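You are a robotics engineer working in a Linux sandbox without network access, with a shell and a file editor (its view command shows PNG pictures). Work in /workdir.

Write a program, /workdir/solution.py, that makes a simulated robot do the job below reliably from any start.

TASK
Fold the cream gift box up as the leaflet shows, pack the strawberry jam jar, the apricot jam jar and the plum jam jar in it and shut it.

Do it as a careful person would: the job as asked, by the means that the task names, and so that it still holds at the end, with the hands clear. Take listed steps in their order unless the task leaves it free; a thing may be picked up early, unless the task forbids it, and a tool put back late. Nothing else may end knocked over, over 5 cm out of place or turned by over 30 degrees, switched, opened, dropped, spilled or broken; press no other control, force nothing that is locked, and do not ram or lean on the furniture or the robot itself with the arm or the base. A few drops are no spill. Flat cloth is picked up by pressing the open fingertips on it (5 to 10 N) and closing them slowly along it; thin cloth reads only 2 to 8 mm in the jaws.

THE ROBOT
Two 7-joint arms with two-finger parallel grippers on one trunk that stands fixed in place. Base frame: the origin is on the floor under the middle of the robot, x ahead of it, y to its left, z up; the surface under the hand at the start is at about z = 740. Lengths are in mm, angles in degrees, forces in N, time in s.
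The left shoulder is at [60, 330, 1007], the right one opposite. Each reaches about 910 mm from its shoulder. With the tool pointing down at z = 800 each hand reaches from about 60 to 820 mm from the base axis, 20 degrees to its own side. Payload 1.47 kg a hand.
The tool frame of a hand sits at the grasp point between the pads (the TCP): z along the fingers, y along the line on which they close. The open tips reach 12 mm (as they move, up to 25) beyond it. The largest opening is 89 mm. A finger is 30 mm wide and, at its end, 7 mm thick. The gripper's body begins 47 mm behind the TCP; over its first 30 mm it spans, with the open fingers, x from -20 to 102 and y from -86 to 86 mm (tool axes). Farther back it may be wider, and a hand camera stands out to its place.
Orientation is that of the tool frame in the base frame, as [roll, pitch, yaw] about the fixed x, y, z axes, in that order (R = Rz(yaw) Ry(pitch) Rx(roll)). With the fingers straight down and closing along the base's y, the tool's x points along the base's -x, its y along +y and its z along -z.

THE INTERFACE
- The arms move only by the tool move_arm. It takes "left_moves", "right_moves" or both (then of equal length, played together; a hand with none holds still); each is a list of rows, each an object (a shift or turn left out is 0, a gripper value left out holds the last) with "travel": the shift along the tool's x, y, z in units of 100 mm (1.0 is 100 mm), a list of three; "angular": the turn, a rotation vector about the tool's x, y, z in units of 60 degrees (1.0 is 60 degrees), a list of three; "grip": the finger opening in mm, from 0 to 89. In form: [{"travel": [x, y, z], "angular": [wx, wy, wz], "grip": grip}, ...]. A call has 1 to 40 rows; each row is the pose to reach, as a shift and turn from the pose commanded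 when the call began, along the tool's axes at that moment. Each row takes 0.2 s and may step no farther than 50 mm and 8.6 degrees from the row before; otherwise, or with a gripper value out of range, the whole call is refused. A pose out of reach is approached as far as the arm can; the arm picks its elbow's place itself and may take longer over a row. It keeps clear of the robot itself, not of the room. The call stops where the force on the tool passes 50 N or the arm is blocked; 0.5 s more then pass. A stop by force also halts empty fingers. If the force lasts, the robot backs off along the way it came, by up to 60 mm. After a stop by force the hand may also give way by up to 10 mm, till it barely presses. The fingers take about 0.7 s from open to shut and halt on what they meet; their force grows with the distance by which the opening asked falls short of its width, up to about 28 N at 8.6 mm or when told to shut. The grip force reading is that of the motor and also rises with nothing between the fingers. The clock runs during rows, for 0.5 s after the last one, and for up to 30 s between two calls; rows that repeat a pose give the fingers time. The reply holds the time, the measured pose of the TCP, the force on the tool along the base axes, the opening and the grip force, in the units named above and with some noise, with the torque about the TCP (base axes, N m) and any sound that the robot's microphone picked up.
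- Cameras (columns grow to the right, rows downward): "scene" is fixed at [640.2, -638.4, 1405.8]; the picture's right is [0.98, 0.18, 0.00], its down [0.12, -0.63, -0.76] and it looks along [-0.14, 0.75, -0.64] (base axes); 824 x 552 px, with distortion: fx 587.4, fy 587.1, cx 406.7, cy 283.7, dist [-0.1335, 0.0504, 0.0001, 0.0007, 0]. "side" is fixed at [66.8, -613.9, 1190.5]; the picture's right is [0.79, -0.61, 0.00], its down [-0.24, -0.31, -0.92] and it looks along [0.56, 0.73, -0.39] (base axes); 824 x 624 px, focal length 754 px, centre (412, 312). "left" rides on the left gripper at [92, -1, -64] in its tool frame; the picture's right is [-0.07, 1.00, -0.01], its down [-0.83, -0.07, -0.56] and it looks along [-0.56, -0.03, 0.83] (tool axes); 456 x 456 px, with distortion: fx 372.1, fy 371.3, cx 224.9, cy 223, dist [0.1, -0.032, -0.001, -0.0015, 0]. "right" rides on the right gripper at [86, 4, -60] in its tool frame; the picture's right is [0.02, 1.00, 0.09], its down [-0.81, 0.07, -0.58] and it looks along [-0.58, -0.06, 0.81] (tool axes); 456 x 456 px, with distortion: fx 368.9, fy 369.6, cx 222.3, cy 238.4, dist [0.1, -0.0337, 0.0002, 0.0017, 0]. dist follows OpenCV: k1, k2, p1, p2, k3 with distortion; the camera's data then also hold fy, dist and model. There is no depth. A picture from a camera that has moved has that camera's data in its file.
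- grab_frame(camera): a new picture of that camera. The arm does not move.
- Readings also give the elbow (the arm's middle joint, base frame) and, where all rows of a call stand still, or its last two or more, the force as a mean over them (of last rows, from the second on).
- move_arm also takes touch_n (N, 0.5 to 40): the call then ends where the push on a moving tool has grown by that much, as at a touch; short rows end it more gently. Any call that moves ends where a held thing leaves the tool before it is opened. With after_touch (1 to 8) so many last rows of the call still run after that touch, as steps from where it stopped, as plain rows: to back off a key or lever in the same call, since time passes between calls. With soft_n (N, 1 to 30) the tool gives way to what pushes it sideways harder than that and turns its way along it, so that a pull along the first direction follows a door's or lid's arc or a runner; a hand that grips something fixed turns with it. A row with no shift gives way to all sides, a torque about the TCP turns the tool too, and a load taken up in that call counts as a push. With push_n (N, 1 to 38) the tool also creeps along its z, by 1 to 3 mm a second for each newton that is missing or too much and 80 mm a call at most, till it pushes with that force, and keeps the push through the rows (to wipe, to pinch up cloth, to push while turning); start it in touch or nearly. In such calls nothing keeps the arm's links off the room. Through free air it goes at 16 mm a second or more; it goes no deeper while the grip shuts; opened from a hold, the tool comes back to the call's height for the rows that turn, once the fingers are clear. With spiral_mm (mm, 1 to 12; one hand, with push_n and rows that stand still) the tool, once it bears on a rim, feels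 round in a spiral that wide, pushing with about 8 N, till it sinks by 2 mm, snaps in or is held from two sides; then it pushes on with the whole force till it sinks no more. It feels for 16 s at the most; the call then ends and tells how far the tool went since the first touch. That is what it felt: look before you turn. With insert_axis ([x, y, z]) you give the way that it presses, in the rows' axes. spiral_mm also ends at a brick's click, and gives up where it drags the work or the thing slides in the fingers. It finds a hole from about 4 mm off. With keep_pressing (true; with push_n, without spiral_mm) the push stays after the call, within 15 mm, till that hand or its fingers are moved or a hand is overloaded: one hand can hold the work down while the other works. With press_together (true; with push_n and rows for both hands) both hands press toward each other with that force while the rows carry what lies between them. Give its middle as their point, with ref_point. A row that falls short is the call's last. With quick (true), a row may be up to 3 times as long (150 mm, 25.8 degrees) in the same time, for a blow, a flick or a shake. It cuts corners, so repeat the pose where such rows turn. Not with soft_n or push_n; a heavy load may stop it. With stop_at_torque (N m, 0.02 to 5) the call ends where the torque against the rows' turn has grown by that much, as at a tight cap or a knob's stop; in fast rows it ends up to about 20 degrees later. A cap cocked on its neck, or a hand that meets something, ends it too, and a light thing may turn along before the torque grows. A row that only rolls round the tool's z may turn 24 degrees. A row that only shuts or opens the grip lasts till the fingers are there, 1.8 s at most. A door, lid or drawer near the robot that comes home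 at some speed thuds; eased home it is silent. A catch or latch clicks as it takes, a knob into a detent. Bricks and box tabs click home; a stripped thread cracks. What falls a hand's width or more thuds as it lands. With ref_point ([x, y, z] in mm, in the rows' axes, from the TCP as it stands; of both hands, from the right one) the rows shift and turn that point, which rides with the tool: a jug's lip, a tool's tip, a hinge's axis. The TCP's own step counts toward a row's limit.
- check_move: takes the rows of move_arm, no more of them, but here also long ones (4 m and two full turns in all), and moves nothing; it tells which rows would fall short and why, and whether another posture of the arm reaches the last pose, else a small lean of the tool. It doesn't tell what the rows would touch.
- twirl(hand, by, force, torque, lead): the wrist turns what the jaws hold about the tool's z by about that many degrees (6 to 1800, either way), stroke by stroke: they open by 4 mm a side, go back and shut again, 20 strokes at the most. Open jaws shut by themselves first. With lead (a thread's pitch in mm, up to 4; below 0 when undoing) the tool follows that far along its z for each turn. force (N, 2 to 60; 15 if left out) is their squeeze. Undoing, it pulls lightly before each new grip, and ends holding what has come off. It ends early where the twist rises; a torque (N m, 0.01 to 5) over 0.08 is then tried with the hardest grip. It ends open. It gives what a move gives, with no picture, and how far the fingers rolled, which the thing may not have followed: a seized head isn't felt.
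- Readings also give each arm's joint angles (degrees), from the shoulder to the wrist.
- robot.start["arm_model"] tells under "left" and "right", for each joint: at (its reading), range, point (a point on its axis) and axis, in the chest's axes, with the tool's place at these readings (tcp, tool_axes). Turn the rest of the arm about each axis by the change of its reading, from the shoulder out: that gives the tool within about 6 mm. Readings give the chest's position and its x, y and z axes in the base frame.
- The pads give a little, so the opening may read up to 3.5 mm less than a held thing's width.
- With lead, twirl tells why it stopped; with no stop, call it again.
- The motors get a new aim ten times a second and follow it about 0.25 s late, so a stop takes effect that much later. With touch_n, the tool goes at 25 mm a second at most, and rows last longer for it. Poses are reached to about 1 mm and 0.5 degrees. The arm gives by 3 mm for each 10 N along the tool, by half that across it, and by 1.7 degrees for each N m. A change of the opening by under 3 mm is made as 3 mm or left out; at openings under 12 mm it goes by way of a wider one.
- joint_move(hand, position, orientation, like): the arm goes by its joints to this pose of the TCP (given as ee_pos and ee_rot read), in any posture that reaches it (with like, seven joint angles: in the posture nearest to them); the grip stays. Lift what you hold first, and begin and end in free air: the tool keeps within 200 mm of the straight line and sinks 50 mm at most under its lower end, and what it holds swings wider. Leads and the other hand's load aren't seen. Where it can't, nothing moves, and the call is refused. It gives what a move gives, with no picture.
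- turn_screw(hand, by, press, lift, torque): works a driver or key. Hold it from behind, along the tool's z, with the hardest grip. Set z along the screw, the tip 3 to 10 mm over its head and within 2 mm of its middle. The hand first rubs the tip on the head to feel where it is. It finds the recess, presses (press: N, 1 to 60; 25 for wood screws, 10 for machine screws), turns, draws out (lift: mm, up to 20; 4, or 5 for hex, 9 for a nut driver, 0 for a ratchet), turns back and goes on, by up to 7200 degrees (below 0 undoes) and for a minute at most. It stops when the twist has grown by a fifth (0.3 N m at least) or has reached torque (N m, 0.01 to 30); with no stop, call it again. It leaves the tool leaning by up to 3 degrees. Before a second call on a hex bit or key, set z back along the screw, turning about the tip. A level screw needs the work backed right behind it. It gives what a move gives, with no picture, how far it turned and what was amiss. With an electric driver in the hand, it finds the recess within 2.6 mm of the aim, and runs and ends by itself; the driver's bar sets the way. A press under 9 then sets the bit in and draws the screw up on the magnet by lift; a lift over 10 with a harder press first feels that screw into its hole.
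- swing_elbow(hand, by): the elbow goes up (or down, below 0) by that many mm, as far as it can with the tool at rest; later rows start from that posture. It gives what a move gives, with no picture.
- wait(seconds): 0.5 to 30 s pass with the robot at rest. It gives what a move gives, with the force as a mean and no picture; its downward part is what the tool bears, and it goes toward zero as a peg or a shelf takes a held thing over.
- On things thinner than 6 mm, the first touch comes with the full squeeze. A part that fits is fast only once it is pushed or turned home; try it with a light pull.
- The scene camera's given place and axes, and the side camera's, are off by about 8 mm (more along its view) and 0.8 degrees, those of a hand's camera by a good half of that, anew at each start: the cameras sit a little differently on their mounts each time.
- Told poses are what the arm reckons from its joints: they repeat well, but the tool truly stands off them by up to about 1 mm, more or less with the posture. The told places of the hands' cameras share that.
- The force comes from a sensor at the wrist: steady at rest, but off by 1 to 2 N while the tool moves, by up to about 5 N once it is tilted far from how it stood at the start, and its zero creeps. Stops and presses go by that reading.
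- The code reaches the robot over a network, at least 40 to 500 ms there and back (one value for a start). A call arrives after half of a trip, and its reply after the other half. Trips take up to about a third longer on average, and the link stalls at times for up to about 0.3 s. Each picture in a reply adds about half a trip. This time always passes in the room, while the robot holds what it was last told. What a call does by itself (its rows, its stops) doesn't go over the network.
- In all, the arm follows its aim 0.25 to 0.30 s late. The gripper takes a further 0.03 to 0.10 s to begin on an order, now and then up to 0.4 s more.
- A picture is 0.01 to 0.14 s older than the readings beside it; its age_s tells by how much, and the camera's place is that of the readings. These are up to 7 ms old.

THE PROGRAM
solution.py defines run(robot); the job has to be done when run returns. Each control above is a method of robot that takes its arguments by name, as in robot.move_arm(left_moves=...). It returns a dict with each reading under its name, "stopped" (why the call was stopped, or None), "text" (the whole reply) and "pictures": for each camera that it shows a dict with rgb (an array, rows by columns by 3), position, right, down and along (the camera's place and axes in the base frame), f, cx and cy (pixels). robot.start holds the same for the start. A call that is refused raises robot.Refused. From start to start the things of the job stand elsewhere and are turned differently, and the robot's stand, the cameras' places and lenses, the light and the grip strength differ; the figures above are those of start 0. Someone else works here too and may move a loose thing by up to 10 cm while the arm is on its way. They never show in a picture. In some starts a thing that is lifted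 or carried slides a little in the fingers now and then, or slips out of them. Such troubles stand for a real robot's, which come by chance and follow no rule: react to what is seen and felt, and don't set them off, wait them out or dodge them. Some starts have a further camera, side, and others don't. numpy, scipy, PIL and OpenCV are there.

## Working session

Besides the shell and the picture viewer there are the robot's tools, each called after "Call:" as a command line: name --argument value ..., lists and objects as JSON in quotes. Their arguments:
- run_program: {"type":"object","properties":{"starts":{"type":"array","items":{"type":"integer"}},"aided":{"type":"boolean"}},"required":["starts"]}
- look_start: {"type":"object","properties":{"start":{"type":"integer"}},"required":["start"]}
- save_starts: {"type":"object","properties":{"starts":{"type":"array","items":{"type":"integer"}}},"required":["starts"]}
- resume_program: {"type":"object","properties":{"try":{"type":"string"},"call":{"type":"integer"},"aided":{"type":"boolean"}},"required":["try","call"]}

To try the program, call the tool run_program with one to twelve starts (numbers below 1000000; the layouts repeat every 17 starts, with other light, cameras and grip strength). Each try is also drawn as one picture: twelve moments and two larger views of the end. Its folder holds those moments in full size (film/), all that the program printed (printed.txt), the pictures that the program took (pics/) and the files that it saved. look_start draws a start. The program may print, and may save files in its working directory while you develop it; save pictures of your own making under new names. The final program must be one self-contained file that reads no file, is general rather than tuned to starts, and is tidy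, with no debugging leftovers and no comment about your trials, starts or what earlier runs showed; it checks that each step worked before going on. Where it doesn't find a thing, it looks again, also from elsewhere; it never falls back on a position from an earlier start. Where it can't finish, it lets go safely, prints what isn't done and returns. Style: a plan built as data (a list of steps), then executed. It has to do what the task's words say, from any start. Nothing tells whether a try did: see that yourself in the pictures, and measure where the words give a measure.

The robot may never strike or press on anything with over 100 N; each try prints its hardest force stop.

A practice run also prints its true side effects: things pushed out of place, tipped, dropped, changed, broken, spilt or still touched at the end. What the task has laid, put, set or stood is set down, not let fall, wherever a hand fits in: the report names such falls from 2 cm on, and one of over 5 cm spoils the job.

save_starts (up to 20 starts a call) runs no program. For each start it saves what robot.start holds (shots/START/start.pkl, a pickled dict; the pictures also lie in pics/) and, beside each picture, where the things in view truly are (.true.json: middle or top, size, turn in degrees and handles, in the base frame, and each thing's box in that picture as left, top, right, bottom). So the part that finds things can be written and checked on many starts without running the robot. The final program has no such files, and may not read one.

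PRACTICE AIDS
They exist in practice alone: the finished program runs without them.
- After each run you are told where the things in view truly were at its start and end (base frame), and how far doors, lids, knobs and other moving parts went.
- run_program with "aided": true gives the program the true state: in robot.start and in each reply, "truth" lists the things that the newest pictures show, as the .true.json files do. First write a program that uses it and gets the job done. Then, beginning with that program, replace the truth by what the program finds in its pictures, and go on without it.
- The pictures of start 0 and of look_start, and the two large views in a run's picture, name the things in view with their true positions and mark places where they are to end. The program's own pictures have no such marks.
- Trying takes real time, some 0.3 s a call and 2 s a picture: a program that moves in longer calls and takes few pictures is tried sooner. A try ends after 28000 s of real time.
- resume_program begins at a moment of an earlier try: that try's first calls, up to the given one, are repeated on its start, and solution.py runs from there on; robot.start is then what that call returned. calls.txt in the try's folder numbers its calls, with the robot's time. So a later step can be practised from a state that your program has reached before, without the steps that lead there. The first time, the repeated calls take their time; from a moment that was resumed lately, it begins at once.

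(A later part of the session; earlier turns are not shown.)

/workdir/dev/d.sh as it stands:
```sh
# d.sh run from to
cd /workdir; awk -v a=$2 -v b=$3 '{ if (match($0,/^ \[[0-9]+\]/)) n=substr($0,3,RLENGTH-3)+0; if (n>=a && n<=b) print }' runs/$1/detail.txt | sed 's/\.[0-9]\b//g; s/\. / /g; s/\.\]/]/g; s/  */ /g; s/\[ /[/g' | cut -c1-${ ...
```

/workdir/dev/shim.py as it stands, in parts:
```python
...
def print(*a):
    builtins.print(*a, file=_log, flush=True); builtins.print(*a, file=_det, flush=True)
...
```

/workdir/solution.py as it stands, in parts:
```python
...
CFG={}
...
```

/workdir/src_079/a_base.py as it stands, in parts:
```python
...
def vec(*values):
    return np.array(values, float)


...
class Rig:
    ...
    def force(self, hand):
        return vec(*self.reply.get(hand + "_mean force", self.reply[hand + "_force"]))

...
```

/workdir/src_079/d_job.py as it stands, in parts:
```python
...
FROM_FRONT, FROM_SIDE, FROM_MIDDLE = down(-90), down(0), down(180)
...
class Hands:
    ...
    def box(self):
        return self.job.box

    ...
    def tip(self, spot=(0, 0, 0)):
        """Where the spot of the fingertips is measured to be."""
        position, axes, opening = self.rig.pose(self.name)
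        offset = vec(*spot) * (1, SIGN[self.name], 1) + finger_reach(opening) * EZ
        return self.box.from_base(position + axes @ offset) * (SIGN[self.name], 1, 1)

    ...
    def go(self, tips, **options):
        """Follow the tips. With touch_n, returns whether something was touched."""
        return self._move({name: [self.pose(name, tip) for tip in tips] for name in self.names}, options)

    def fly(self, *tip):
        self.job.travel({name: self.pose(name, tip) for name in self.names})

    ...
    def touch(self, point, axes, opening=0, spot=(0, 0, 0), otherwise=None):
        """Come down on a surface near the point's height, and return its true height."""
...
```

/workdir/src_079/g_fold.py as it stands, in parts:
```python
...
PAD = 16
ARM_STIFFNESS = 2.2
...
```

```bash
cd /workdir && cat src/d_job.py src/e_prepare.py
```

```text
# ---------------------------------------------------------------- what is known, and the hands at the box

Tip = namedtuple("Tip", "point axes opening spot", defaults=(0, (0, 0, 0)))
Tip.__doc__ = "A hand in the box frame. The spot, in tool axes from the middle of the fingertips, is at the point."

MIRROR_X, MIRROR_Y = np.diag([-1.0, 1, 1]), np.diag([1.0, -1, 1])
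FROM_FRONT, FROM_SIDE, FROM_MIDDLE = down(-90), down(0), down(180)
EASY_REACH = 670
BERTH = 18
TABLE_REACH = 680

# Each round of looking: x, y to the hand's own side, and the camera's azimuth for the right hand.
SURVEYS = [[(450, 190, 140), (470, 190, 90), (500, 200, 0)],
           [(560, 300, -70), (620, 260, 0), (600, 220, 70), (560, 220, 140)]]


class Job:
    """The robot and all that it has found out."""

    def __init__(self, robot):
        self.robot, self.rig = robot, Rig(robot, robot.start)
        self.mounts = {camera: np.zeros(6) for camera in robot.start["pictures"]}
        self.box = self.table = self.work_place = self.carry = None
        self.jars, self.packed, self.presses, self.rolled = [], [], {}, {}

    def travel(self, goals, load=None):
        """Take the hands to their goals, over or round the box and the jars. One of these may be the load."""
        things = cKDTree(np.vstack([thing.surface() for thing in (self.box, *self.jars, *self.packed) if thing is not load]))
        body = HAND_BODY + ([(0, 0, 26, 28)] if load else [])

        def cost(hand, path):
            poses = [row[hand] for row in self.rig.interpolate({hand: [self.rig.aim[hand]] + path}, 15, 12)]
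            spheres = np.array([hand_spheres(pose, body) for pose in poses])
            centres, radii = (spheres[1:, :, :3] + spheres[:-1, :, :3]) / 2, spheres[0, :, 3]
            crowding = (np.maximum(BERTH + radii - things.query(centres, distance_upper_bound=80)[0], 0) ** 2
                        + 0.1 * np.maximum(radii - self.table.clearance(centres), 0) ** 2)
            return np.sum(np.max((crowding + 3) * np.linalg.norm(np.diff(spheres, axis=0), axis=2), axis=1))

        def detour(hand, path):
            options = [self._bent_path(hand, path, height, aside)
                       for height in (0, 100, 140, 190, 270) for aside in (-500, 210, 250, 290)]
            return min([path] + [option for option in options if option], key=lambda option: cost(hand, option))

        self.rig.travel(goals, load is not None, detour)

    def _bent_path(self, hand, path, height, aside):
        """The path with its middle part at least that high and that far to the hand's side of the box."""
        start, goal, side = self.rig.aim[hand], path[-1], vec(SIGN[hand], 1, 1)
        a, b = (self.box.to_base(side * np.maximum(side * self.box.from_base(end.position), (aside, -np.inf, height)))
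                for end in (start, goal))
        if np.allclose([a, b], [start.position, goal.position], atol=5):
            return None
        middle = [pose._replace(position=point) for pose, point in zip([start] + path, np.linspace(a, b, len(path) + 1))]
        return middle[:1] + middle + middle[-1:] + [goal]

    def nearer_hand(self, point):
        return min(HANDS, key=lambda hand: np.linalg.norm(point - self.rig.arms[hand].shoulder))

    def view(self, camera, picture):
        return View(camera, picture, robot_spheres(self.rig, camera), self.mounts[camera])

    def look(self, cameras=None):
        self.rig.settle()
        return [self.view(camera, self.robot.grab_frame(camera=camera)["pictures"][camera])
                for camera in cameras or self.mounts]

    def locate(self, views, expected=None, unsure=(), search=0):
        """Find the box anew. The expected folds have just been made; the unsure ones are searched widely."""
        expected = expected or {}
        spreads = {"x": 4, "y": 4, "yaw": 1.5}
        guess = self.box.changed(expected)
        spreads.update({panel: 6 if panel in expected else 2 for panel in [*guess.loose_panels(), *unsure]})

        def refined(box):
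            box = fit(box, views, spreads, windows=(8, 5))
            for panel in unsure:
                ends = self.box[panel], expected[panel], expected[panel] / 2
                box = search_fold(box.changed({panel: expected[panel]}), views, panel,
                                  np.arange(min(ends) - 10, 92 if panel == "lid" else max(ends) + 25, 2))
            return fit(box, views, spreads, windows=(5, 3, 2, 2))

        box = refined(search_place(guess, views, search, search / 3, 5) if search else guess)
        for shape, reach, turn, step in ((guess, 20, 5, 4), (guess, 120, 30, 8), (self.box, 120, 30, 8)):
            count, share = agreement(box, views)
            if share < 0.55:
                moved = refined(search_place(search_place(shape, views, reach, turn, step), views, 9, 4, 3))
                if agreement(moved, views)[1] > share + max(0.12, 45 / (count + 1)):
                    box = moved
        self.box = box.changed({panel: expected[panel] for panel in unsure
                                if panel not in guess.loose_panels() and box[panel] > expected[panel] - 12})

    def find_jar_again(self, jar, views, reach=160):
        """The jar where it stands now, or None."""
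        others = [other.origin for other in self.jars + self.packed if other is not jar]
        found = [seen for seen in find_jars(views, self.box, jar, reach)
                 if self.table.depth(seen.origin) > 0 and all(np.linalg.norm(seen.origin - other) > 20 for other in others)]
        if not found:
            return None
        nearest = min(found, key=lambda seen: np.linalg.norm(seen.origin - jar.origin))
        return fit(nearest, views, {"x": 5, "y": 5, "z": 1, "width": 1}, windows=(8, 5, 3, 2))

    def track_jars(self, views):
        """Note the new places of jars that have been moved."""
        for index, jar in enumerate(self.jars):
            seen = self.find_jar_again(jar, views)
            if seen and np.linalg.norm(seen.origin - jar.origin) > 20:
                self.jars[index] = jar.changed({"x": seen["x"], "y": seen["y"]})

    def look_around(self, stops):
        """Pictures of the whole table, from high above it."""
        views = []
        for x, y, azimuth in stops:
            goals = {hand: Pose(vec(x, -SIGN[hand] * y, 1060), down(SIGN[hand] * azimuth), 89) for hand in HANDS}
            (self if self.table else self.rig).travel(goals)
            views += self.look(HANDS)
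        return views + self.look([camera for camera in self.mounts if camera not in HANDS])


class Hands:
    """One hand, or both as mirror images, driven in the box frame."""

    def __init__(self, job, *names):
        self.job, self.rig, self.names, self.name = job, job.rig, names, names[0]

    @property
    def box(self):
        return self.job.box

    def exact_pose(self, name, tip, box):
        point, axes, opening, spot = Tip(*tip)
        if name == LEFT:
            point, axes, spot = MIRROR_X @ point, MIRROR_X @ axes @ MIRROR_Y, MIRROR_Y @ spot
        axes = box.axes @ axes
        return Pose(box.to_base(point) - axes @ (spot + finger_reach(opening) * EZ), axes, opening)

    def pose(self, name, tip, box=None):
        box = box or self.box
        return self.rig.arms[name].reaching(self.exact_pose(name, tip, box), box.to_base(vec(*tip[0]) * (SIGN[name], 1, 1)))

    def reaches(self, tip, box):
        return self.rig.arms[self.name].stretch(*self.exact_pose(self.name, tip, box)[:2]) < FULL_STRETCH

    def tip(self, spot=(0, 0, 0)):
        """Where the spot of the fingertips is measured to be."""
        position, axes, opening = self.rig.pose(self.name)
        offset = vec(*spot) * (1, SIGN[self.name], 1) + finger_reach(opening) * EZ
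        return self.box.from_base(position + axes @ offset) * (SIGN[self.name], 1, 1)

    def force(self):
        return self.rig.force(self.name) @ self.box.axes * (SIGN[self.name], 1, 1)

    def lean_needed(self, point, least, most):
        """How far the hand has to lean toward the front to reach the point with ease."""
        distance = np.linalg.norm((self.pose(self.name, (point, FROM_FRONT)).position - self.rig.arms[self.name].shoulder)[:2])
        return np.interp(distance, (EASY_REACH - 130, EASY_REACH + 20), (least, most))

    def _move(self, paths, options):
        for name in self.names:
            self.job.presses.pop(name, None)
        stopped = self.rig.move(paths, **options)
        if stopped and "touch_n" not in options:
            raise Setback(stopped)
        return bool(stopped)

    def go(self, tips, **options):
        """Follow the tips. With touch_n, returns whether something was touched."""
        return self._move({name: [self.pose(name, tip) for tip in tips] for name in self.names}, options)

    def fly(self, *tip):
        self.job.travel({name: self.pose(name, tip) for name in self.names})

    def shift(self, by, opening=None, **options):
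        paths = {}
        for name in self.names:
            aim = self.rig.aim[name]
            paths[name] = [Pose(aim.position + self.box.axes @ (vec(*by) * (SIGN[name], 1, 1)), aim.axes,
                                aim.opening if opening is None else opening)]
        return self._move(paths, options)

    def touch(self, point, axes, opening=0, spot=(0, 0, 0), otherwise=None):
        """Come down on a surface near the point's height, and return its true height."""
        self.go([(point + 4.5 * EZ, axes, opening, spot)], rest=1)
        if self.go([(point - 6 * EZ, axes, opening, spot)], step=1.3, touch_n=2):
            return self.tip(spot)[2]
        if otherwise is None:
            raise Setback("the fingers found nothing to touch")
        self.go([((*point[:2], otherwise), axes, opening, spot)], rest=1)
        return otherwise

    def press(self, force):
        """Press down and keep on; the hand is drawn in by as much as the arm bends out."""
        aim = self.rig.aim[self.name]
        inward = 0.15 * force * unit((self.rig.arms[self.name].shoulder - aim.position) * (1, 1, 0))
        self._move({self.name: [aim._replace(position=aim.position + inward)]},
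                   dict(step=0.04 * force, rest=4, push_n=force, keep_pressing=True, insert_axis=(-aim.axes[2]).tolist()))
        self.job.presses[self.name] = force

    def back_off(self):
        """Let go of what the hands pinch and draw them back."""
        poses = {name: self.rig.pose(name) for name in self.names}
        self._move({name: [pose._replace(opening=pose.opening + 10)] * 4 for name, pose in poses.items()}, {})
        self._move({name: [Pose(position + 40 * (EZ - axes[:, 2]), axes, min(opening + 10, 89))]
                    for name, (position, axes, opening) in poses.items()}, dict(step=15))

    def stop_pressing(self, rise):
        if self.name in self.job.presses:
            self.shift((0, 0, rise), step=20, rest=1)
            self.rig.adopt_measured_pose(self.name)


# ---------------------------------------------------------------- steps: getting ready

HAND_LENGTH = 272
CRAMPED_REACH = 280
BLANK_MIDDLE = vec(0, 50, 0)
FOLLOWS = 0.8

# Circles (X, Y, radius) that the blank and the low parts of the hands need, and the left wrist by the wall.
ROOM = np.array([(side * x, y, radius) for side in (1, -1) for x, y, radius in (
    (0, 50, 170), (50, 250, 40), (90, 185, 60), (170, 0, 140), (265, 0, 65), (235, 110, 65), (235, -110, 65))])
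WRIST_ROOM = np.array([(-380, 0, 65), (-350, 118, 70)])
# Points that must lie on the table.
FOOTING = np.array([(-184, -50, 0), (150, -50, 0), (93, -60, 0), (-93, -60, 0)])
# The farthest and nearest places of the wrists.
WRISTS = {LEFT: np.array([(-100, 0, 260), (-60, -74, 280), (-295, 118, 216), (-277, 123, 166), (-218, 54, 380),
                         (-330, -118, 216)]),
          RIGHT: np.array([(32, 213, 352), (230, 238, 200), (295, 118, 216), (-35, 110, 470), (330, -118, 216)])}


def survey(hands):
    """Find the blank, the jars and the free table, and roughly how the cameras sit."""
    job = hands.job
    views, trouble = job.look(), "the blank was not found"
    for stops in SURVEYS:
        views += job.look_around(stops)
        guess = Box({"x": 520, "y": -60, "z": 740, "yaw": 0})
        box = search_place(search_place(guess, views[:8], 372, 180, 12), views, 24, 6, 4)
        for camera, mount in job.mounts.items():
            mount[:] = 0
            aim_camera(box, views, camera)
        job.box = fit(box, views, {"x": 20, "y": 20, "z": 10, "yaw": 5}, job.mounts, (14, 10, 8, 5, 3, 2))
        if agreement(job.box, views)[1] < 0.7:
            continue
        job.box = box = fit(feel_table(job), views, {"x": 20, "y": 20, "z": 0.05, "yaw": 5}, job.mounts)
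        like = Jar({"x": box["x"], "y": box["y"], "z": box["z"] + JAR_HEIGHT, "width": JAR_WIDTH})
        job.jars = [fit(jar, views, {"x": 5, "y": 5, "z": 3, "width": 3}, windows=(4, 3, 2, 2))
                    for jar in find_jars(views, box, like, TABLE_REACH)]
        if len(job.jars) == 3:
            size = {name: np.median([jar[name] for jar in job.jars]) for name in ("z", "width")}
            job.jars = [jar.changed(size) for jar in job.jars]
            job.table = Table(views, box, job.jars)
            job.work_place = choose_work_place(job)
            return
        trouble = f"only {len(job.jars)} jars were found"
    raise Setback(trouble)


def feel_table(job):
    """The blank at its true height, found by touching it."""
    hand = job.nearer_hand(job.box.origin)
    above = job.rig.aim[hand]._replace(position=job.box.origin + 300 * EZ)

    def over(height):
        return {hand: [above._replace(position=job.box.origin + (height + finger_reach(89)) * EZ)]}

    job.rig.travel({hand: above})
    job.rig.move(over(20), rest=1)
    touched = job.rig.move(over(-18), step=1.6, touch_n=3)
    level = job.rig.pose(hand).position[2] - finger_reach(89) - CARD
    job.rig.move(over(250))
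    if not touched:
        raise Setback("the table was not where it seemed to be")
    return job.box.changed({"z": level})


def excess(values):
    return np.sum(np.maximum(values, 0) ** 2, axis=-1)


def choose_work_place(job):
    """Where the blank has the table under it, room around it and both hands in reach."""
    origins = level_grid(vec(520, -60, job.box["z"]), 300, 5).reshape(-1, 1, 3)
    room, options = np.vstack([ROOM, WRIST_ROOM]), []
    for yaw in range(-150, -29, 2):
        def placed(points):
            return origins + points @ rot(EZ, yaw).T

        reach = np.hstack([np.linalg.norm(placed(WRISTS[hand]) - job.rig.arms[hand].shoulder, axis=2) for hand in HANDS])
        cost = (excess(room[:, 2] - job.table.clearance(placed(room)))
                + 10 * excess(12 - job.table.depth(placed(FOOTING)))
                + (excess(reach - EASY_REACH) + excess(CRAMPED_REACH - reach)) / 4
                + (yaw + 90) ** 2 + 0.01 * np.sum((origins[:, 0, :2] - (450, -60)) ** 2, axis=1))
        options.append((cost.min(), yaw, *origins[cost.argmin(), 0, :2].tolist()))
    _, yaw, x, y = min(options)
    return job.box.changed({"x": x, "y": y, "yaw": yaw})


def way_to_go(start, goal):
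    """The shift of the blank's middle and the turn about it that take it from start to goal."""
    return (goal.to_base(BLANK_MIDDLE) - start.to_base(BLANK_MIDDLE)) * (1, 1, 0), wrap(goal["yaw"] - start["yaw"])


def slid(blank, shift, turn):
    x, y, _ = blank.to_base(BLANK_MIDDLE) + shift - rot(EZ, blank["yaw"] + turn) @ BLANK_MIDDLE
    return blank.changed({"x": x, "y": y, "yaw": wrap(blank["yaw"] + turn)})


def room_to_spare(job, points):
    """How far points lie from the blank on its way and from the room needed for folding it."""
    shift, turn = way_to_go(job.box, job.work_place)
    swept = np.vstack([slid(job.box, shift * min(t, 1), turn * max(t - 1, 0)).to_base(CUT_POINT[::4])
                       for t in np.linspace(0, 2, 41)])
    centres = job.work_place.to_base(ROOM)[:, :2]
    return np.minimum(cKDTree(swept[:, :2]).query(points[:, :2])[0] - 15,
                      np.min(np.linalg.norm(points[:, None, :2] - centres, axis=2) - ROOM[:, 2], axis=1))


def slide_stroke(hands, shift, turn):
    """Slide the blank under the fingertips. They stand on its nearer side, or at last on that with farther to go."""
    job, box, goal = hands.job, hands.box, slid(hands.box, shift, turn)
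    side = np.sign(slid(box, shift / 2, turn / 2).from_base(job.rig.arms[hands.name].shoulder)[0])
    point, axes = vec(122 * side, 0, CARD), FROM_MIDDLE if side > 0 else FROM_SIDE
    if np.linalg.norm(shift) < 30 and abs(turn) < 12:
        point = max(point, MIRROR_X @ point, key=lambda spot: np.linalg.norm(goal.to_base(spot) - box.to_base(spot)))
    hands.fly(point + 100 * EZ, axes, 85)
    level = hands.touch(point + EZ, axes, 85)
    shares = np.linspace(0, 1 / FOLLOWS, 9)
    path = [swung(point + (level - CARD - 5) * EZ, axes, BLANK_MIDDLE, EZ, share * turn) for share in shares]
    hands.go([(place + share * shift @ box.axes, turned, 85) for share, (place, turned) in zip(shares, path)],
             step=10, turn=4, rest=1)
    hands.shift((0, 0, 100), step=25)
    job.box = goal.changed({"z": box["z"] + level - CARD})
    hands.fly((0, 40, 240), axes, 85)


def slide_blank(hands):
    """Bring the blank to the work place: first its middle, then its turn."""
    job = hands.job
    job.travel({LEFT: Pose(vec(520, 290, 1020), down(160), 89)})
    for stroke in range(14):
        views = job.look()
        job.locate(views, search=30)
        job.track_jars(views)
        if room_to_spare(job, np.array([jar.origin for jar in job.jars])).min() < 12:
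            raise Setback("a jar stands in the way")
        shift, turn = way_to_go(job.box, job.work_place)
        distance = np.linalg.norm(shift)
        if stroke and distance < 8 + stroke / 2 and abs(turn) < 2.5 + stroke / 6:
            return
        most = 30 if distance < 45 else 6
        slide_stroke(hands, shift * min(1, 90 / max(distance, 1)), np.clip(turn, -most, most))
    raise Setback("the blank does not follow the hand")


def calibrate(hands):
    """See the flat blank from all sides, to learn exactly how the cameras sit."""
    job = hands.job
    views = []
    for point, azimuth, cameras in (((190, -30, 220), -130, None), ((160, 110, 200), 90, HANDS),
                                    ((150, 20, 50), 20, HANDS), ((200, 0, 170), 0, None)):
        hands.fly(point, down(azimuth), 89)
        views += job.look(cameras)
    job.box = fit(job.box, views, {"x": 5, "y": 5, "z": 0.05, "yaw": 2}, job.mounts, (10, 6, 4, 3, 2, 2))
```

```bash
cd /workdir && sh dev/d.sh 079_start31 161 270 200 | grep -v "^ JM" | cut -c1-170 | grep -v "loc " | head -120
```

```text
 [162] 254 | l [199 -0 169] F[-0 0 0] g88 | r [200 -1 168] F[-0 0 -0] g87 @512,3,737/-99/0
 [163] 255 |*l [34 -0 61] F[-0 -0 0] g71 | r [199 -1 168] F[-0 0 0 ] g87 @512,3,737/-99/0
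 [164] 257 |*l [35 0 13] F[-0 -0 0] g71 | r [200 -1 168] F[-0 0 0 ] g87 @512,3,737/-99/0
 [165] 259 |*l [35 0 10 ] F[-0 -0 0] g71 | r [199 -1 168] F[-0 0 0 ] g87 @512,3,737/-99/0
 !! 165 stopped stopped in row 5 (left hand): the force on the tool changed by as much as was asked; the commanded pose now lies on the row's line, as far along as the to
 [166] 261 |*l [35 0 8] F[-0 -4 25] g75 | r [200 -2 169 ] F[-0 0 -0] g87 @512,3,737/-99/0
 [167] 263 | l [35 0 9] F[-0 -4 26] g76 | r [200 -2 169 ] F[-0 0 -0] g87 @512,3,737/-99/0
5 [171] t=263 bend the right back ear up
 [172] 266 | l [35 0 9] F[-0 -4 26] g76 |*r [165 76 39] F[-0 0 0] g0 @512,3,737/-99/0
 [173] 268 | l [35 0 9] F[-0 -4 26] g76 |*r [164 76 4] F[-0 0 -0] g0 @512,3,737/-99/0
 [174] 270 | l [35 0 9] F[-0 -4 26] g76 |*r [164 77 0] F[-0 0 0 ] g0 @512,3,737/-99/0
 !! 174 stopped stopped in row 6 (right hand): the force on the tool changed by as much as was asked; the commanded pose now lies on the row's line, as far along as the t
 [175] 272 | l [35 0 9] F[-0 -4 26] g76 |*r [156 77 0] F[4 -1 1] g0 @513,3,737/-99/0
 [176] 273 | l [35 0 9] F[-0 -4 26] g76 |*r [156 77 0] F[4 -1 1] g0 @513,3,737/-99/0
 [177] 274 | l [35 0 9] F[-0 -4 26] g76 |*r [156 77 0] F[6 -0 2 ] g0 @513,3,737/-99/0
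 [178] 277 | l [36 0 9 ] F[-0 -4 26 ] g76 |*r [134 77 35] F[-0 0 -0] g0 @513,4,737/-98/0
 [179] 279 | l [35 0 8] F[0 -3 24] g75 |*r [168 77 55 ] F[-0 0 -0] g0 @513,4,737/-98/0
 [180] 281 | l [35 0 8] F[0 -3 24] g75 |*r [199 -0 109 ] F[-0 -0 -0] g60 @513,4,737/-98/0
 [181] 282 | l [35 0 8] F[0 -3 25 ] g75 | r [199 -0 108] F[-0 0 -0] g60 @513,3,737/-98/0
 [186] 287 | l [35 0 8] F[0 -3 24] g75 |*r [200 -28 189] F[-0 0 -0] g88 @513,3,737/-98/0
 [187] 288 | l [35 0 8] F[0 -3 25 ] g75 | r [200 -28 189] F[-0 0 -0] g88 @513,3,737/-98/0
 SETBACK the right back ear stands at 0 degrees
Could not bend the right back ear up: the right back ear stands at 0 degrees.
 [192] 293 | l [35 0 8] F[0 -3 25 ] g75 |*r [199 -29 189 ] F[-0 0 -0] g88 @513,3,737/-98/0
 [193] 295 | l [35 0 8] F[0 -3 24] g75 |*r [200 -29 269] F[-0 0 -0] g88 @513,3,737/-98/0
 [194] 297 |*l [35 -0 8] F[-1 -1 25] g75 | r [200 -29 269] F[-0 0 -0] g88 @513,3,737/-99/0
 [195] 299 | l [35 -0 8] F[-1 -1 26 ] g75 |*r [199 -29 189] F[-0 0 0 ] g88 @513,3,737/-99/0
 [196] 300 | l [35 -0 8] F[-1 -1 25] g75 | r [199 -29 189] F[-0 0 -0] g88 @513,3,737/-99/0
5 [200] t=300 bend the right back ear up
 [201] 305 | l [35 -0 9 ] F[-1 -2 26] g76 |*r [165 77 39] F[-0 0 0] g0 @513,3,737/-99/0
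 [202] 306 | l [35 -0 9 ] F[-0 -2 26] g76 |*r [165 77 3] F[-0 0 0] g0 @513,3,737/-99/0
 [203] 308 | l [35 -0 9 ] F[-0 -2 26] g76 |*r [164 77 0] F[-0 0 -0] g0 @513,3,737/-99/0
 !! 203 stopped stopped in row 6 (right hand): the force on the tool changed by as much as was asked; the commanded pose now lies on the row's line, as far along as the t
 [204] 311 | l [35 -0 9 ] F[-0 -2 26] g76 |*r [156 78 0] F[4 -1 2 ] g0 @513,4,737/-99/0
 [205] 312 | l [35 -0 9 ] F[-0 -2 26] g76 |*r [156 78 0] F[6 -3 4] g0 @514,4,737/-98/0
 [206] 314 | l [35 -0 9 ] F[-1 -1 25 ] g75 |*r [134 78 35] F[-0 0 -0] g0 @514,4,737/-98/0
 [207] 316 | l [35 -0 8] F[-1 -1 24] g75 |*r [168 78 55] F[-0 0 -0] g0 @514,4,737/-98/0
 [208] 319 | l [35 -0 8] F[-1 -1 25 ] g75 |*r [199 0 109] F[-0 0 -0] g60 @514,4,737/-98/0
 [209] 320 | l [35 -0 8] F[-1 -1 24] g75 | r [199 0 109] F[-0 0 -0] g60 @514,4,737/-98/0
 [214] 325 | l [35 -1 8] F[-1 -1 25 ] g75 |*r [199 -28 189] F[-0 0 -0] g88 @514,4,737/-98/0
 [215] 326 | l [35 -1 8] F[-1 -1 24] g75 | r [199 -28 189] F[-0 0 -0] g88 @514,4,737/-98/0
 SETBACK the right back ear stands at 0 degrees
Could not bend the right back ear up: the right back ear stands at 0 degrees.
 [220] 331 | l [35 -1 8] F[-1 -1 24] g75 |*r [197 -28 189 ] F[-0 0 -0] g88 @514,4,737/-98/0
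 [221] 333 | l [35 -1 8] F[-1 -1 24] g75 |*r [198 -29 269] F[0 0 -0] g88 @514,4,737/-98/0
 [222] 336 |*l [35 -2 8] F[-3 1 25] g76 | r [198 -29 268] F[-0 0 -0] g88 @514,4,737/-98/0
 [223] 337 | l [35 -2 8] F[-3 1 25] g76 |*r [199 -28 189] F[0 0 0] g88 @514,4,737/-98/0
 [224] 338 | l [35 -2 8] F[-3 1 25] g76 | r [198 -28 189] F[-0 0 0] g88 @514,4,737/-98/0
5 [228] t=338 bend the right back ear up
 [229] 343 | l [35 -2 8] F[-3 0 26 ] g76 |*r [164 79 39] F[-0 0 0] g0 @514,4,737/-98/0
 [230] 345 | l [35 -2 8] F[-3 1 25] g76 |*r [165 78 3] F[-0 0 0 ] g0 @514,4,737/-98/0
 [231] 347 | l [35 -2 8] F[-3 1 25] g76 |*r [165 78 0] F[-0 0 0 ] g0 @514,4,737/-98/0
 !! 231 stopped stopped in row 5 (right hand): the force on the tool changed by as much as was asked; the commanded pose now lies on the row's line, as far along as the t
 [232] 349 | l [35 -2 8] F[-3 1 25] g76 |*r [156 78 0] F[4 -0 3 ] g0 @514,4,737/-98/0
 [233] 350 | l [35 -2 8] F[-3 1 25] g76 |*r [156 78 0] F[5 -2 4 ] g0 @514,4,737/-98/0
 [234] 352 | l [36 -2 8] F[-2 0 25] g76 |*r [135 78 35] F[-0 0 0] g0 rbe=2 @514,4,737/-98/0
 [235] 354 | l [36 -2 8] F[-2 -0 26] g76 |*r [168 78 55] F[0 0 0] g0 rbe=2 @514,4,737/-98/0
 [236] 356 | l [36 -2 8] F[-2 0 25] g76 |*r [199 -0 110] F[-0 0 -0] g60 @514,4,737/-98/0
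 [237] 357 | l [36 -2 8] F[-2 0 25] g76 | r [199 -0 110 ] F[-0 0 -0] g60 @514,4,737/-98/0
 [242] 362 | l [35 -2 8] F[-2 0 25] g76 |*r [200 -29 190] F[-0 0 0 ] g88 rbe=2 @514,4,737/-98/0
 [243] 364 | l [35 -2 8] F[-2 0 25] g76 | r [200 -29 190] F[-0 0 0 ] g88 rbe=2 @514,4,737/-98/0
 SETBACK the right back ear stands at 2 degrees
Could not bend the right back ear up: the right back ear stands at 2 degrees.
 [248] 368 | l [35 -2 8] F[-2 0 25] g76 |*r [199 -28 189] F[-0 0 -0 ] g88 rbe=2 @514,4,737/-98/0
 [249] 370 | l [35 -2 8] F[-2 0 26 ] g76 |*r [199 -28 270] F[-0 0 0 ] g88 rbe=2 @514,4,737/-98/0
 [250] 373 |*l [35 -3 8] F[-4 4 25] g76 | r [199 -28 269] F[-0 0 -0] g88 rbe=2 @514,4,737/-98/0
 [251] 375 | l [35 -3 8] F[-4 4 25] g76 |*r [200 -29 190] F[-0 0 0] g88 rbe=2 @514,4,737/-98/0
 [252] 376 | l [35 -3 8] F[-4 4 25] g76 | r [200 -29 190] F[-0 0 0] g88 rbe=2 @514,4,737/-98/0
5 [256] t=376 bend the right back ear up
 [257] 381 | l [35 -3 8] F[-4 4 25] g76 |*r [165 78 39] F[-0 0 0] g0 rbe=2 @514,5,737/-98/0
 [258] 382 | l [35 -3 8] F[-4 3 26] g76 |*r [164 77 3] F[-0 0 0] g0 rbe=2 @514,5,737/-98/0
 [259] 384 | l [35 -3 8] F[-4 3 26] g76 |*r [165 77 0] F[0 0 0] g0 rbe=2 @514,5,737/-98/0
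 !! 259 stopped stopped in row 5 (right hand): the force on the tool changed by as much as was asked; the commanded pose now lies on the row's line, as far along as the t
 [260] 386 | l [35 -3 8] F[-4 3 26] g76 |*r [156 78 0] F[4 -1 1] g0 @514,5,737/-98/0
 [261] 387 | l [35 -3 8] F[-4 3 26 ] g76 |*r [156 78 0] F[6 -0 1] g0 @514,5,737/-98/0
 [262] 390 | l [36 -4 7] F[-3 3 25] g75 |*r [135 78 35] F[1 0 0] g0 rbe=52 @514,6,737/-98/0
 [263] 392 | l [36 -4 8 ] F[-3 3 25] g76 |*r [167 78 55] F[-0 0 -0] g0 rbe=24 @514,6,737/-98/0
 [264] 393 | l [36 -4 8 ] F[-2 3 25] g76 |*r [200 0 109] F[0 0 -0] g60 rbe=24 @514,6,737/-98/0
 [265] 395 | l [36 -4 8 ] F[-2 3 25] g76 | r [200 0 108] F[-0 0 0] g60 rbe=24 @514,6,737/-98/0
6 [269] t=395 raise the back wall
 [270] 401 | l [35 -3 8 ] F[-3 3 25] g76 |*r [134 78 60] F[0 0 -0] g43 rbe=24 @513,6,737/-98/0
```

```bash
cd /workdir && cat > dev/earstat.py <<'EOF'
import re,sys,glob
for run in sys.argv[1:]:
  for d in sorted(glob.glob(f'/workdir/runs/{run}_start*')):
    try: L=open(d+'/detail.txt').read().split('\n')
    except: continue
    i=0
    while i<len(L):
        m=re.match(r'\d+ \[(\d+)\] t=\d+ bend the (right \w+ ear|\w+ side) up',L[i])
        if m:
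            j=i+1; rows=[]
            while j<len(L) and not re.match(r'\d+ \[\d+\] t=',L[j]): rows.append(L[j]); j+=1
            txt='\n'.join(rows)
            h='l' if 'left' in m.group(2) else 'r'
            ps=re.findall(r'\*'+h+r' \[([^]]*)\] F\[([^]]*)\]',txt)
            ps=[([float(x) for x in a.split()],[float(x) for x in b.split()]) for a,b in ps]
            low=[p for p in ps if p[0][2]<2.5 and abs(p[1][0])>1.5]
            print(d.split('/')[-1][:3]+'_'+d.split('start')[-1],m.group(2)[:8],'FAIL' if 'SETBACK' in txt else 'ok  ',' '.join('%.1f/%.1f:%.1f,%.1f'%(p[0][0],p[0][2],p[1][0],p[1][2]) for p in low))
            i=j
        else: i+=1
EOF
python3 dev/earstat.py 079 | grep -v side | grep "right ba"; python3 dev/earstat.py 079 | grep "right fr"; ls runs | grep -E "^0(6[0-9]|7[0-9])" | sed 's/_.*//' | uniq -c | awk '$1>2'
```

```text
079_18 right ba ok   156.3/-0.2:7.5,5.0
079_19 right ba FAIL 157.1/-0.2:6.9,3.2
079_19 right ba ok   156.5/-0.3:5.7,1.2
079_24 right ba ok   157.3/-0.1:5.9,1.5
079_26 right ba ok   155.6/-0.1:5.3,2.0 155.6/-0.1:5.3,2.0 155.5/-0.2:7.3,3.8
079_27 right ba FAIL 156.8/-0.1:4.8,2.2 156.5/0.0:5.7,2.3
079_27 right ba ok   156.8/-0.1:5.1,2.9 156.7/-0.1:5.6,3.0
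079_28 right ba ok   157.1/-0.1:6.6,2.5
079_29 right ba ok   156.9/-0.1:5.0,2.3
079_31 right ba FAIL 156.6/0.4:4.6,1.8 156.4/0.4:4.5,1.8 156.3/0.4:6.1,2.0
079_31 right ba FAIL 156.2/0.3:4.8,2.0 156.2/0.2:6.5,4.4
079_31 right ba FAIL 156.3/0.2:4.6,3.0 156.4/0.2:5.9,4.0
079_31 right ba ok   156.1/0.3:4.6,1.5 156.1/0.3:6.2,1.9
079_32 right ba ok   157.7/-0.1:6.2,2.1
079_18 right fr ok   156.4/-0.1:7.7,3.1
079_19 right fr ok   157.3/-0.2:10.4,4.3 157.2/-0.3:7.2,3.2
079_24 right fr ok   156.9/-0.2:9.0,2.4 156.8/-0.2:6.4,1.6
079_26 right fr ok   156.2/-0.3:10.1,5.0 156.2/-0.3:6.9,2.0
079_27 right fr ok   156.4/0.2:7.0,2.6
079_28 right fr ok   157.1/-0.3:9.8,1.7 157.0/-0.3:6.6,3.5
079_29 right fr ok   157.0/-0.1:7.9,1.8
079_31 right fr ok   157.0/-0.5:7.2,2.3
079_32 right fr ok   157.6/-0.2:8.5,2.6
      6 062
      8 063
      8 069
      9 079
```

```bash
cd /workdir && cat dev/mk.py && ls dev/x_* && cat dev/x_split.py && cat dev/shim.py
```

```text
"""mk.py [final] | [key=value ...] [resume=runs/X:step]"""
import sys, glob, pickle, base64, zlib, py_compile
src=''.join(open(f).read() for f in sorted(glob.glob('/workdir/src/[a-z]_*.py')))
if sys.argv[1:]!=['final']:
    cfg=dict(a.split('=') for a in sys.argv[1:]); res=None; extra=cfg.pop('extra',None)
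    if 'resume' in cfg:
        d,st=cfg.pop('resume').split(':'); d=glob.glob(f'/workdir/runs/{d}*')[0]; S=pickle.load(open(d+'/state.pkl','rb'))
        n=int(st); print('resume',d,'call',n,'step',S['steps'][n][0])
        res=base64.b64encode(zlib.compress(pickle.dumps(dict(state=S['steps'][n],table=S['table'],start=S['start'],n=n)))).decode()
    src+=f"\nCFG={ {k:int(v) for k,v in cfg.items()} }\nRESUME={res!r}\n"+open('/workdir/dev/shim.py').read()+(open(f'/workdir/dev/{extra}.py').read() if extra else '')
open('/workdir/solution.py','w').write(src); py_compile.compile('/workdir/solution.py',doraise=True)
dev/x_split.py
dev/x_tuck.py

_go = Hands.go
def go(self, tips, **o):
    if self.job.stepname != 'shut the lid' or 'touch_n' in o: return _go(self, tips, **o)
    for t in tips: _go(self, [t], **o)
Hands.go = go


# ======================= dev shim
import pickle, builtins, time, traceback, os
np.set_printoptions(precision=1, suppress=True, linewidth=220)
_log = open('log.txt', 'w'); _det = open('detail.txt', 'w')
def print(*a):
    builtins.print(*a, file=_log, flush=True); builtins.print(*a, file=_det, flush=True)
def short(k): return ''.join(w[0] for w in k.split())
class Spy:
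    def __init__(s, robot):
        s.r = robot; s.start = robot.start; s.Refused = robot.Refused; s.n = 0; s.npic = 0; s.T = {}; s.fresh = {}; s.job = None; s.note(robot.start)
    def note(s, rep):
        tr = rep.get('truth') or []
        for t in tr['things'] if isinstance(tr, dict) else tr:
            s.T[t['name'].replace('cream gift box ', '')] = s.fresh[t['name'].replace('cream gift box ', '')] = t
    def box(s):
        T = s.fresh
        if 'cream gift box' not in T: return None
        t = T['cream gift box']; ys = [t['yaw']]
        for k, o in (('front wall', 180), ('back wall', 0), ('right outer wall', 90), ('left outer wall', -90), ('lid', 0)):
            if k in T: ys.append(t['yaw'] + wrap(azimuth_of(T[k]['axis']) + o - t['yaw']))
        return Box(dict(x=t['centre'][0], y=t['centre'][1], z=(sum(t['foot_top_z']) + t['centre'][2]) / 3 - 1.5, yaw=np.mean(ys), tilt=t['tilt'], **{k: v['now'] for k, v in T.items() if 'now' in v and k in PANEL_INDEX}))
    def __getattr__(s, name):
        def call(**kw):
            rep = getattr(s.r, name)(**kw); s.n += 1
            if name == 'grab_frame': s.npic += 1; rep['pictures'][kw['camera']]['call'] = s.n
            else: s.fresh = {}
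            s.note(rep)
            if name != 'grab_frame' and s.job:
                job = s.job; job.rig.reply = rep; out = f"  [{s.n}] {rep['time']:.0f}"
                for h in HANDS:
                    H = Hands(job, h); mv = '*' if h + '_moves' in kw else ' '
                    out += f" |{mv}{h[0]} {H.tip() if job.box else job.rig.pose(h).position} F{H.force() if job.box else ''} g{rep[h + '_grip_width']}"
                b = s.box()
                if b: out += ' ' + ' '.join(f"{short(k)}={v:.0f}" for k, v in sorted(b.state.items()) if k in PANEL_INDEX and abs(v) > 1.5) + ' @%d,%d,%d/%.1f/%d' % (b['x'], b['y'], b['z'], b['yaw'], b['tilt'])
                builtins.print(re.sub(' +', ' ', out), file=_det, flush=True)
                if name == 'joint_move': builtins.print('   JM', vec(*s.trace[-1][1][kw['hand']][0]) if s.trace else '', vec(*rep[kw['hand'] + '_joint angles']), file=_det)
                if rep['left_elbow'][1] > 350 and 'left_moves' in kw: print('   !! elbow', s.n, rep['left_elbow'])
                if any(rep[h + '_joint angles'][5] < 3 and h + '_moves' in kw for h in HANDS): print('   !! J6', s.n)
                s.trace.append((s.n, {h: (rep[h + '_joint angles'], rep[h + '_elbow'], rep[h + '_ee_pos'], rep[h + '_ee_rot'], rep[h + '_grip_width']) for h in HANDS}))
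                for k, v in rep.items():
                    if not k.startswith(('left_', 'right_', 'chest', 'text', 'time', 'truth', 'pictures', 'arm_model', 'stopped in row', 'stops so far'))  and (k, str(v)) not in s.said and 'joints allow' not in k and v:
                        if 'so far' in k: s.said.add((k, str(v)))
                        if 'blocked' in str(v): print('   joints', rep['left_joint angles'], rep['left_elbow'], rep['right_joint angles'])
                        quiet = k == 'stopped' and ('changed by as' in v or 'held thing' in v)
                        builtins.print('   !!', s.n, k, v, file=_det, flush=True) if quiet else print('   !!', s.n, k[:150], str(v)[:150])
            return rep
        return call
    trace = []; said = set()
_locate = Job.locate; LOCS = []
def pose4(b): return vec(b['x'], b['y'], b['z'], b['yaw'])
def compare(job, keys=()):
    t = job.robot.box(); b = job.box
    out = ' '.join(f"{short(k)}={b[k]:.0f}" + (f"({t[k]:.0f})" if t and k in t.state else '') for k in PANEL_INDEX if k in keys or t and k in t.state and abs(t[k] - b[k]) > 5)
    return (f"err{wrap(pose4(b) - pose4(t))} " if t else f"{pose4(b)} ") + out
def locate(self, views, expected=None, unsure=(), **kw):
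    prior = self.box.state; t0 = time.time(); _locate(self, views, expected, unsure, **kw); t = self.robot.box(); n, a = agreement(self.box, views)
    LOCS.append(dict(step=self.stepname, prior=prior, expected=expected, unsure=list(unsure), truth=t and t.state, got=self.box.state, views=[(v.camera, v.picture.get('call'), v.spheres, v.mount.copy()) for v in views]))
    pickle.dump(LOCS, open('locs.pkl', 'wb'))
    print(re.sub(' +', ' ', f"     loc {n} {a:.2f} {compare(self, unsure)}"))
    if CFG.get('truth') and t: self.box = self.box.changed({k: v for k, v in t.state.items() if k in unsure and abs(v - self.box[k]) > 6 or k in ('x', 'y', 'yaw') and abs(wrap(v - self.box[k])) > 2})
    if CFG.get('truth'): self.box = self.box.changed({k: expected[k] for k in unsure if not (t and k in t.state) and abs(self.box[k] - expected[k]) > 12})
Job.locate = locate
_track = Job.track_jars
def track(self, views):
    old = list(self.jars); _track(self, views)
    for a, b in zip(old, self.jars):
        if a is not b: print('   JAR moved', a.origin[:2].round(), b.origin[:2].round(), [t['centre'][:2] for k, t in self.robot.T.items() if 'jam jar' in k])
Job.track_jars = track
PLAN0 = list(PLAN); _take = take_step; SAVED = {}
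def take_step(job, step):
    i = [s is step for s in PLAN0].index(True); job.stepname = step.name
    SAVED[job.robot.n] = (i, dict(box=job.box and job.box.state, work=job.work_place and job.work_place.state, jars=[j.state for j in job.jars], packed=[j.state for j in job.packed], presses=dict(job.presses), rolled={k: v - job.rig.clicks for k, v in job.rolled.items()}, mounts={k: v.copy() for k, v in job.mounts.items()}, aim={h: tuple(p) for h, p in job.rig.aim.items()}))
    pickle.dump(dict(steps=SAVED, table=job.table and job.table.__dict__, start={k: v for k, v in job.start0.items() if k in ('arm_model', 'chest position')}, trace=Spy.trace), open('state.pkl', 'wb'))
    if i >= CFG.get('stop', 99): raise SystemExit
    print(f"{i} [{job.robot.n}] t={job.rig.reply['time']:.0f} {step.name}")
    try: _take(job, step)
    except Setback as e:
        print('   SETBACK', str(e)[:200])
        if CFG.get('halt'): job.look(); raise SystemExit
        raise
    if step.action in (survey, calibrate): print('    ', compare(job), 'work', pose4(job.work_place), 'jars', *[j.origin[:2].round() for j in job.jars])
_init = Job.__init__
def init(self, robot):
    global FIRST
    spy = Spy(robot); self.start0 = robot.start
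    if RESUME:
        import base64, zlib
        R = pickle.loads(zlib.decompress(base64.b64decode(RESUME))); i, S = R['state']; self.start0 = R['start']
        spy.start = {**robot.start, **R['start'], 'pictures': S['mounts']}
        if 'left_ee_pos' not in robot.start: spy.start = {**robot.wait(seconds=.5), **R['start'], 'pictures': S['mounts']}; R['n'] += 1
        _init(self, spy); spy.n = R['n']
        self.mounts = S['mounts']; self.box = Box(S['box']); self.work_place = Box(S['work']); self.jars = [Jar(j) for j in S['jars']]; self.packed = [Jar(j) for j in S['packed']]; self.presses = S['presses']; self.rolled = S['rolled'] if isinstance(S['rolled'], dict) else {k: 0 for k in S['rolled']}
        self.table = Table.__new__(Table); self.table.__dict__.update(R['table']); self.rig.aim = {h: Pose(*p) for h, p in S['aim'].items()}
        del PLAN[:CFG.get('first', i)]
    else: _init(self, spy)
    spy.job = self
Job.__init__ = init
_run = run
def run(robot):
    try: _run(robot); print('END')
    except SystemExit: print('HALT')
    except Exception: print(traceback.format_exc()[-1200:])
    S = pickle.load(open('state.pkl', 'rb')); S['trace'] = Spy.trace; pickle.dump(S, open('state.pkl', 'wb'))
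```

```bash
cd /workdir && cat > dev/x_ear.py <<'EOF'

def rub_up_edge(hands, edge, path, force=CFG.get('force',7)):
    def at(inward, up):
        return vec(edge[0] + PAD - inward, edge[1], up), FROM_SIDE

    hands.fly(*at(-9, 40))
    level = hands.touch(*at(-9, 0), otherwise=0.5) - 0.2
    unloaded, inward = hands.force()[0], force / ARM_STIFFNESS
    for _ in range(4):
        hands.go([at(inward, level)], step=3, rest=1)
        lacking = force - (hands.force()[0] - unloaded)
        print('inward', inward, 'level', level, lacking)
        if abs(lacking) < 1.8:
            break
        inward += lacking / ARM_STIFFNESS
    p0 = vec(*path[0])
    for more, up in [p0 * .25, p0 * .5, p0 * .75] + path[:3]:
        hands.go([at(inward + more, level + up)], step=7)
        hands.job.robot.grab_frame(camera='right')
    raise SystemExit
EOF
python3 dev/mk.py resume=079_start31:171 extra=x_ear
```

```text
resume /workdir/runs/079_start31 call 171 step 5
```

Call:
resume_program --try "runs/079_start31" --call 171 --aided true

```text
start 31: the program ran to its end; ended at 283 s after 17 calls; force stops 0; side effects: jam box is still touched; jam box right back ear is still touched; picture: runs/080_start31/film.png
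truly, at the start (base frame, mm): cream gift box middle [606.0, -123.0, 739.0], turned -99.0 degrees; strawberry jam jar middle [602.0, 316.0, 755.0], turned -27.0 degrees; cream gift box inside top [609.0, -124.0, 740.0], turned -99.0 degrees; apricot jam jar middle [742.0, 116.0, 755.0], turned 26.0 degrees; plum jam jar middle [545.0, 191.0, 755.0], turned 169.0 degrees; cream gift box right front ear middle [504.0, -223.0, 739.0], turned to -0.0 degrees (shut 90.0, open 0.0); cream gift box front wall middle [521.0, -109.0, 739.0], turned to 0.0 degrees (shut 90.0, open 0.0); cream gift box right outer wall middle [586.0, -244.0, 739.0], turned to 0.2 degrees (shut 90.0, open 0.0); cream gift box right wall top middle [580.0, -276.0, 739.0], turned to 0.0 degrees (shut 90.0, open 0.0); cream gift box right inner wall middle [575.0, -307.0, 739.0], turned to 0.0 degrees (shut 90.0, open 0.0); cream gift box left front ear middle [541.0, 4.0, 739.0], turned to 0.0 degrees (shut 90.0, open 0.0); mixer handle middle [483.0, -421.0, 754.0], turned -6.0 degrees; cream gift box left inner wall middle [636.0, 61.0, 739.0], turned to 0.0 degrees (shut 90.0, open 0.0); cream gift box left wall top middle [631.0, 30.0, 739.0], turned to 0.0 degrees (shut 90.0, open 0.0); cream gift box right back ear middle [670.0, -250.0, 739.0], turned to -0.0 degrees (shut 90.0, open 0.0); cream gift box left outer wall middle [625.0, -2.0, 739.0], turned to -0.0 degrees (shut 90.0, open 0.0)
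truly, at the end (base frame, mm): cream gift box middle [513.0, 3.0, 739.0], turned -99.0 degrees; strawberry jam jar middle [622.0, 345.0, 755.0], turned -24.0 degrees; cream gift box inside top [517.0, 3.0, 740.0], turned -99.0 degrees; apricot jam jar middle [747.0, 152.0, 755.0], turned 29.0 degrees; plum jam jar middle [495.0, 353.0, 755.0], turned -156.0 degrees; cream gift box right back ear middle [579.0, -122.0, 746.0], turned to 17.2 degrees (shut 90.0, open 0.0); cream gift box left outer wall middle [532.0, 124.0, 739.0], turned to 0.0 degrees (shut 90.0, open 0.0); cream gift box right wall top middle [489.0, -150.0, 739.0], turned to 0.9 degrees (shut 90.0, open 0.0); cream gift box right inner wall middle [484.0, -181.0, 739.0], turned to 0.0 degrees (shut 90.0, open 0.0); cream gift box right outer wall middle [494.0, -118.0, 739.0], turned to 0.0 degrees (shut 90.0, open 0.0); cream gift box front wall middle [429.0, 17.0, 739.0], turned to 0.0 degrees (shut 90.0, open 0.0); cream gift box back wall middle [598.0, -10.0, 739.0], turned to 0.0 degrees (shut 90.0, open 0.0); cream gift box right lid wing middle [665.0, -125.0, 739.0], turned to 0.0 degrees (shut 90.0, open 0.0); cream gift box left front ear middle [448.0, 130.0, 739.0], turned to 0.0 degrees (shut 90.0, open 0.0); cream gift box left back ear middle [614.0, 104.0, 739.0], turned to 0.0 degrees (shut 90.0, open 0.0); cream gift box left wall top middle [537.0, 156.0, 739.0], turned to 0.0 degrees (shut 90.0, open 0.0)
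truly, parts that move: cream gift box right front ear turns from 90 (shut) to 0 (open) degrees: -0 at the start, -0 to -0 on the way, 0 at the end; cream gift box front wall turns from 90 (shut) to 0 (open) degrees: 0 at the start, 0 to 0 on the way, 0 at the end; cream gift box right outer wall turns from 90 (shut) to 0 (open) degrees: 0.2 at the start, -0 to 0.2 on the way, 0 at the end; cream gift box right wall top turns from 90 (shut) to 0 (open) degrees: 0 at the start, 0 to 0.9 on the way, 0.9 at the end; cream gift box right inner wall turns from 90 (shut) to 0 (open) degrees: 0 at the start, 0 to 0 on the way, 0 at the end; cream gift box left front ear turns from 90 (shut) to 0 (open) degrees: 0 at the start, 0 to 0 on the way, 0 at the end; cream gift box left inner wall turns from 90 (shut) to 0 (open) degrees: 0 at the start, 0 to 0 on the way, 0 at the end; cream gift box left wall top turns from 90 (shut) to 0 (open) degrees: 0 at the start, 0 to 0 on the way, 0 at the end
```

```bash
cd /workdir && d=$(ls -d runs/080*); cat $d/detail.txt | cut -c1-190
```

```text
5 [171] t=264 bend the right back ear up
 [172] 266 | l [35.6 0.4 9.3] F[-0.6 -5. 26.2] g76.6 |*r [165.1 76.5 40.2] F[-0.5 0.2 -0.1] g0.0 @512,3,737/-99.1/0
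 [173] 268 | l [35.6 0.4 9.3] F[-0.5 -5. 26.3] g76.6 |*r [164.9 76.6 4.6] F[-0.7 0.4 -0.2] g0.0 @512,3,737/-99.1/0
 [174] 270 | l [35.6 0.4 9.3] F[-0.7 -4.8 26.1] g76.6 |*r [165.4 77. 0.5] F[-0.5 0.3 0.1] g0.0 @512,3,737/-99.1/0
   !! 174 stopped stopped in row 6 (right hand): the force on the tool changed by as much as was asked; the commanded pose now lies on the row's line, as far along as the tool got
 [175] 272 | l [35.7 0.4 9.3] F[-0.6 -4.9 26.1] g76.6 |*r [156.5 77.6 0.3] F[ 4.7 -0.7 1.5] g0.0 @513,3,737/-99.1/0
inward 3.1818181818181817 level 0.2658910005510961 1.8533332859660092
 [176] 273 | l [35.7 0.5 9.3] F[-0.5 -4.7 26. ] g76.6 |*r [156.4 77.8 0.3] F[ 6.1 -0.3 1.6] g0.0 @513,3,737/-99.1/0
inward 4.024242402711822 level 0.2658910005510961 0.4070301237339935
 [177] 274 | l [35.7 0.6 9.3] F[-0.4 -4.8 26.1] g76.6 |*r [156.3 77.9 0.4] F[ 5.7 0.5 -0.1] g0.0 @513,3,737/-99.1/0
 [179] 276 | l [35.8 0.5 9.3] F[-0.4 -4.7 26.1] g76.6 |*r [156.1 78.3 1.3] F[ 5.6 0.2 -0.2] g0.0 @513,3,737/-99.1/0
 [181] 278 | l [35.8 0.6 9.3] F[-0.5 -4.4 25.7] g76.6 |*r [155.8 78.1 3.1] F[ 5.5 -0.1 -0.2] g0.0 rbe=3 @513,3,737/-99.1/0
 [183] 279 | l [35.8 0.6 9.3] F[-0.4 -4.6 25.9] g76.6 |*r [155.8 78.5 4.1] F[ 5.6 0.1 -0.1] g0.0 rbe=4 @513,3,737/-99.1/0
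 [185] 281 | l [35.9 0.7 9.3] F[-0.3 -4.5 25.9] g76.6 |*r [155. 78.7 9.9] F[6. 0.7 0.4] g0.0 rbe=10 @513,3,737/-99.1/0
 [187] 282 | l [35.9 0.7 9.3] F[-0.3 -4.4 26. ] g76.6 |*r [153.5 78.8 15.6] F[6.9 0.1 0.8] g0.0 rbe=17 @513,3,737/-99.1/0
HALT
```

```bash
cd /workdir && cat > dev/x_ear.py <<'EOF'

def rub_up_edge(hands, edge, path, force=CFG.get('force',7)):
    def at(inward, up):
        return vec(edge[0] + PAD - inward, edge[1], up), FROM_SIDE

    hands.fly(*at(-9, 40))
    for n, step in ((1,7),(1,7),(1,7),(1,1.5),(1,1.5),(1,1.5),(2,7),(2,7),(2,1.5),(2,1.5),(3,7),(3,7),(4,7),(5,7),(7,7)):
        level = hands.touch(*at(-9, 0), otherwise=0.5) - 0.2
        unloaded, inward = hands.force()[0], force / ARM_STIFFNESS
        for _ in range(4):
            hands.go([at(inward, level)], step=3, rest=1)
            lacking = force - (hands.force()[0] - unloaded)
            if abs(lacking) < 1.8:
                break
            inward += lacking / ARM_STIFFNESS
        f0 = hands.force()
        hands.go([at(inward + more, level + up) for more, up in path[:n]], step=step, rest=1)
        print('EXP', n, step, round(inward,1), round(level,1), f0, hands.tip(), hands.force(), hands.job.robot.box()['right back ear'])
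        hands.go([at(-12, path[n-1][1])], step=12)
        print('    rest', hands.job.robot.box()['right back ear'])
    raise SystemExit
EOF
python3 dev/mk.py resume=079_start31:171 extra=x_ear
```

```text
resume /workdir/runs/079_start31 call 171 step 5
```

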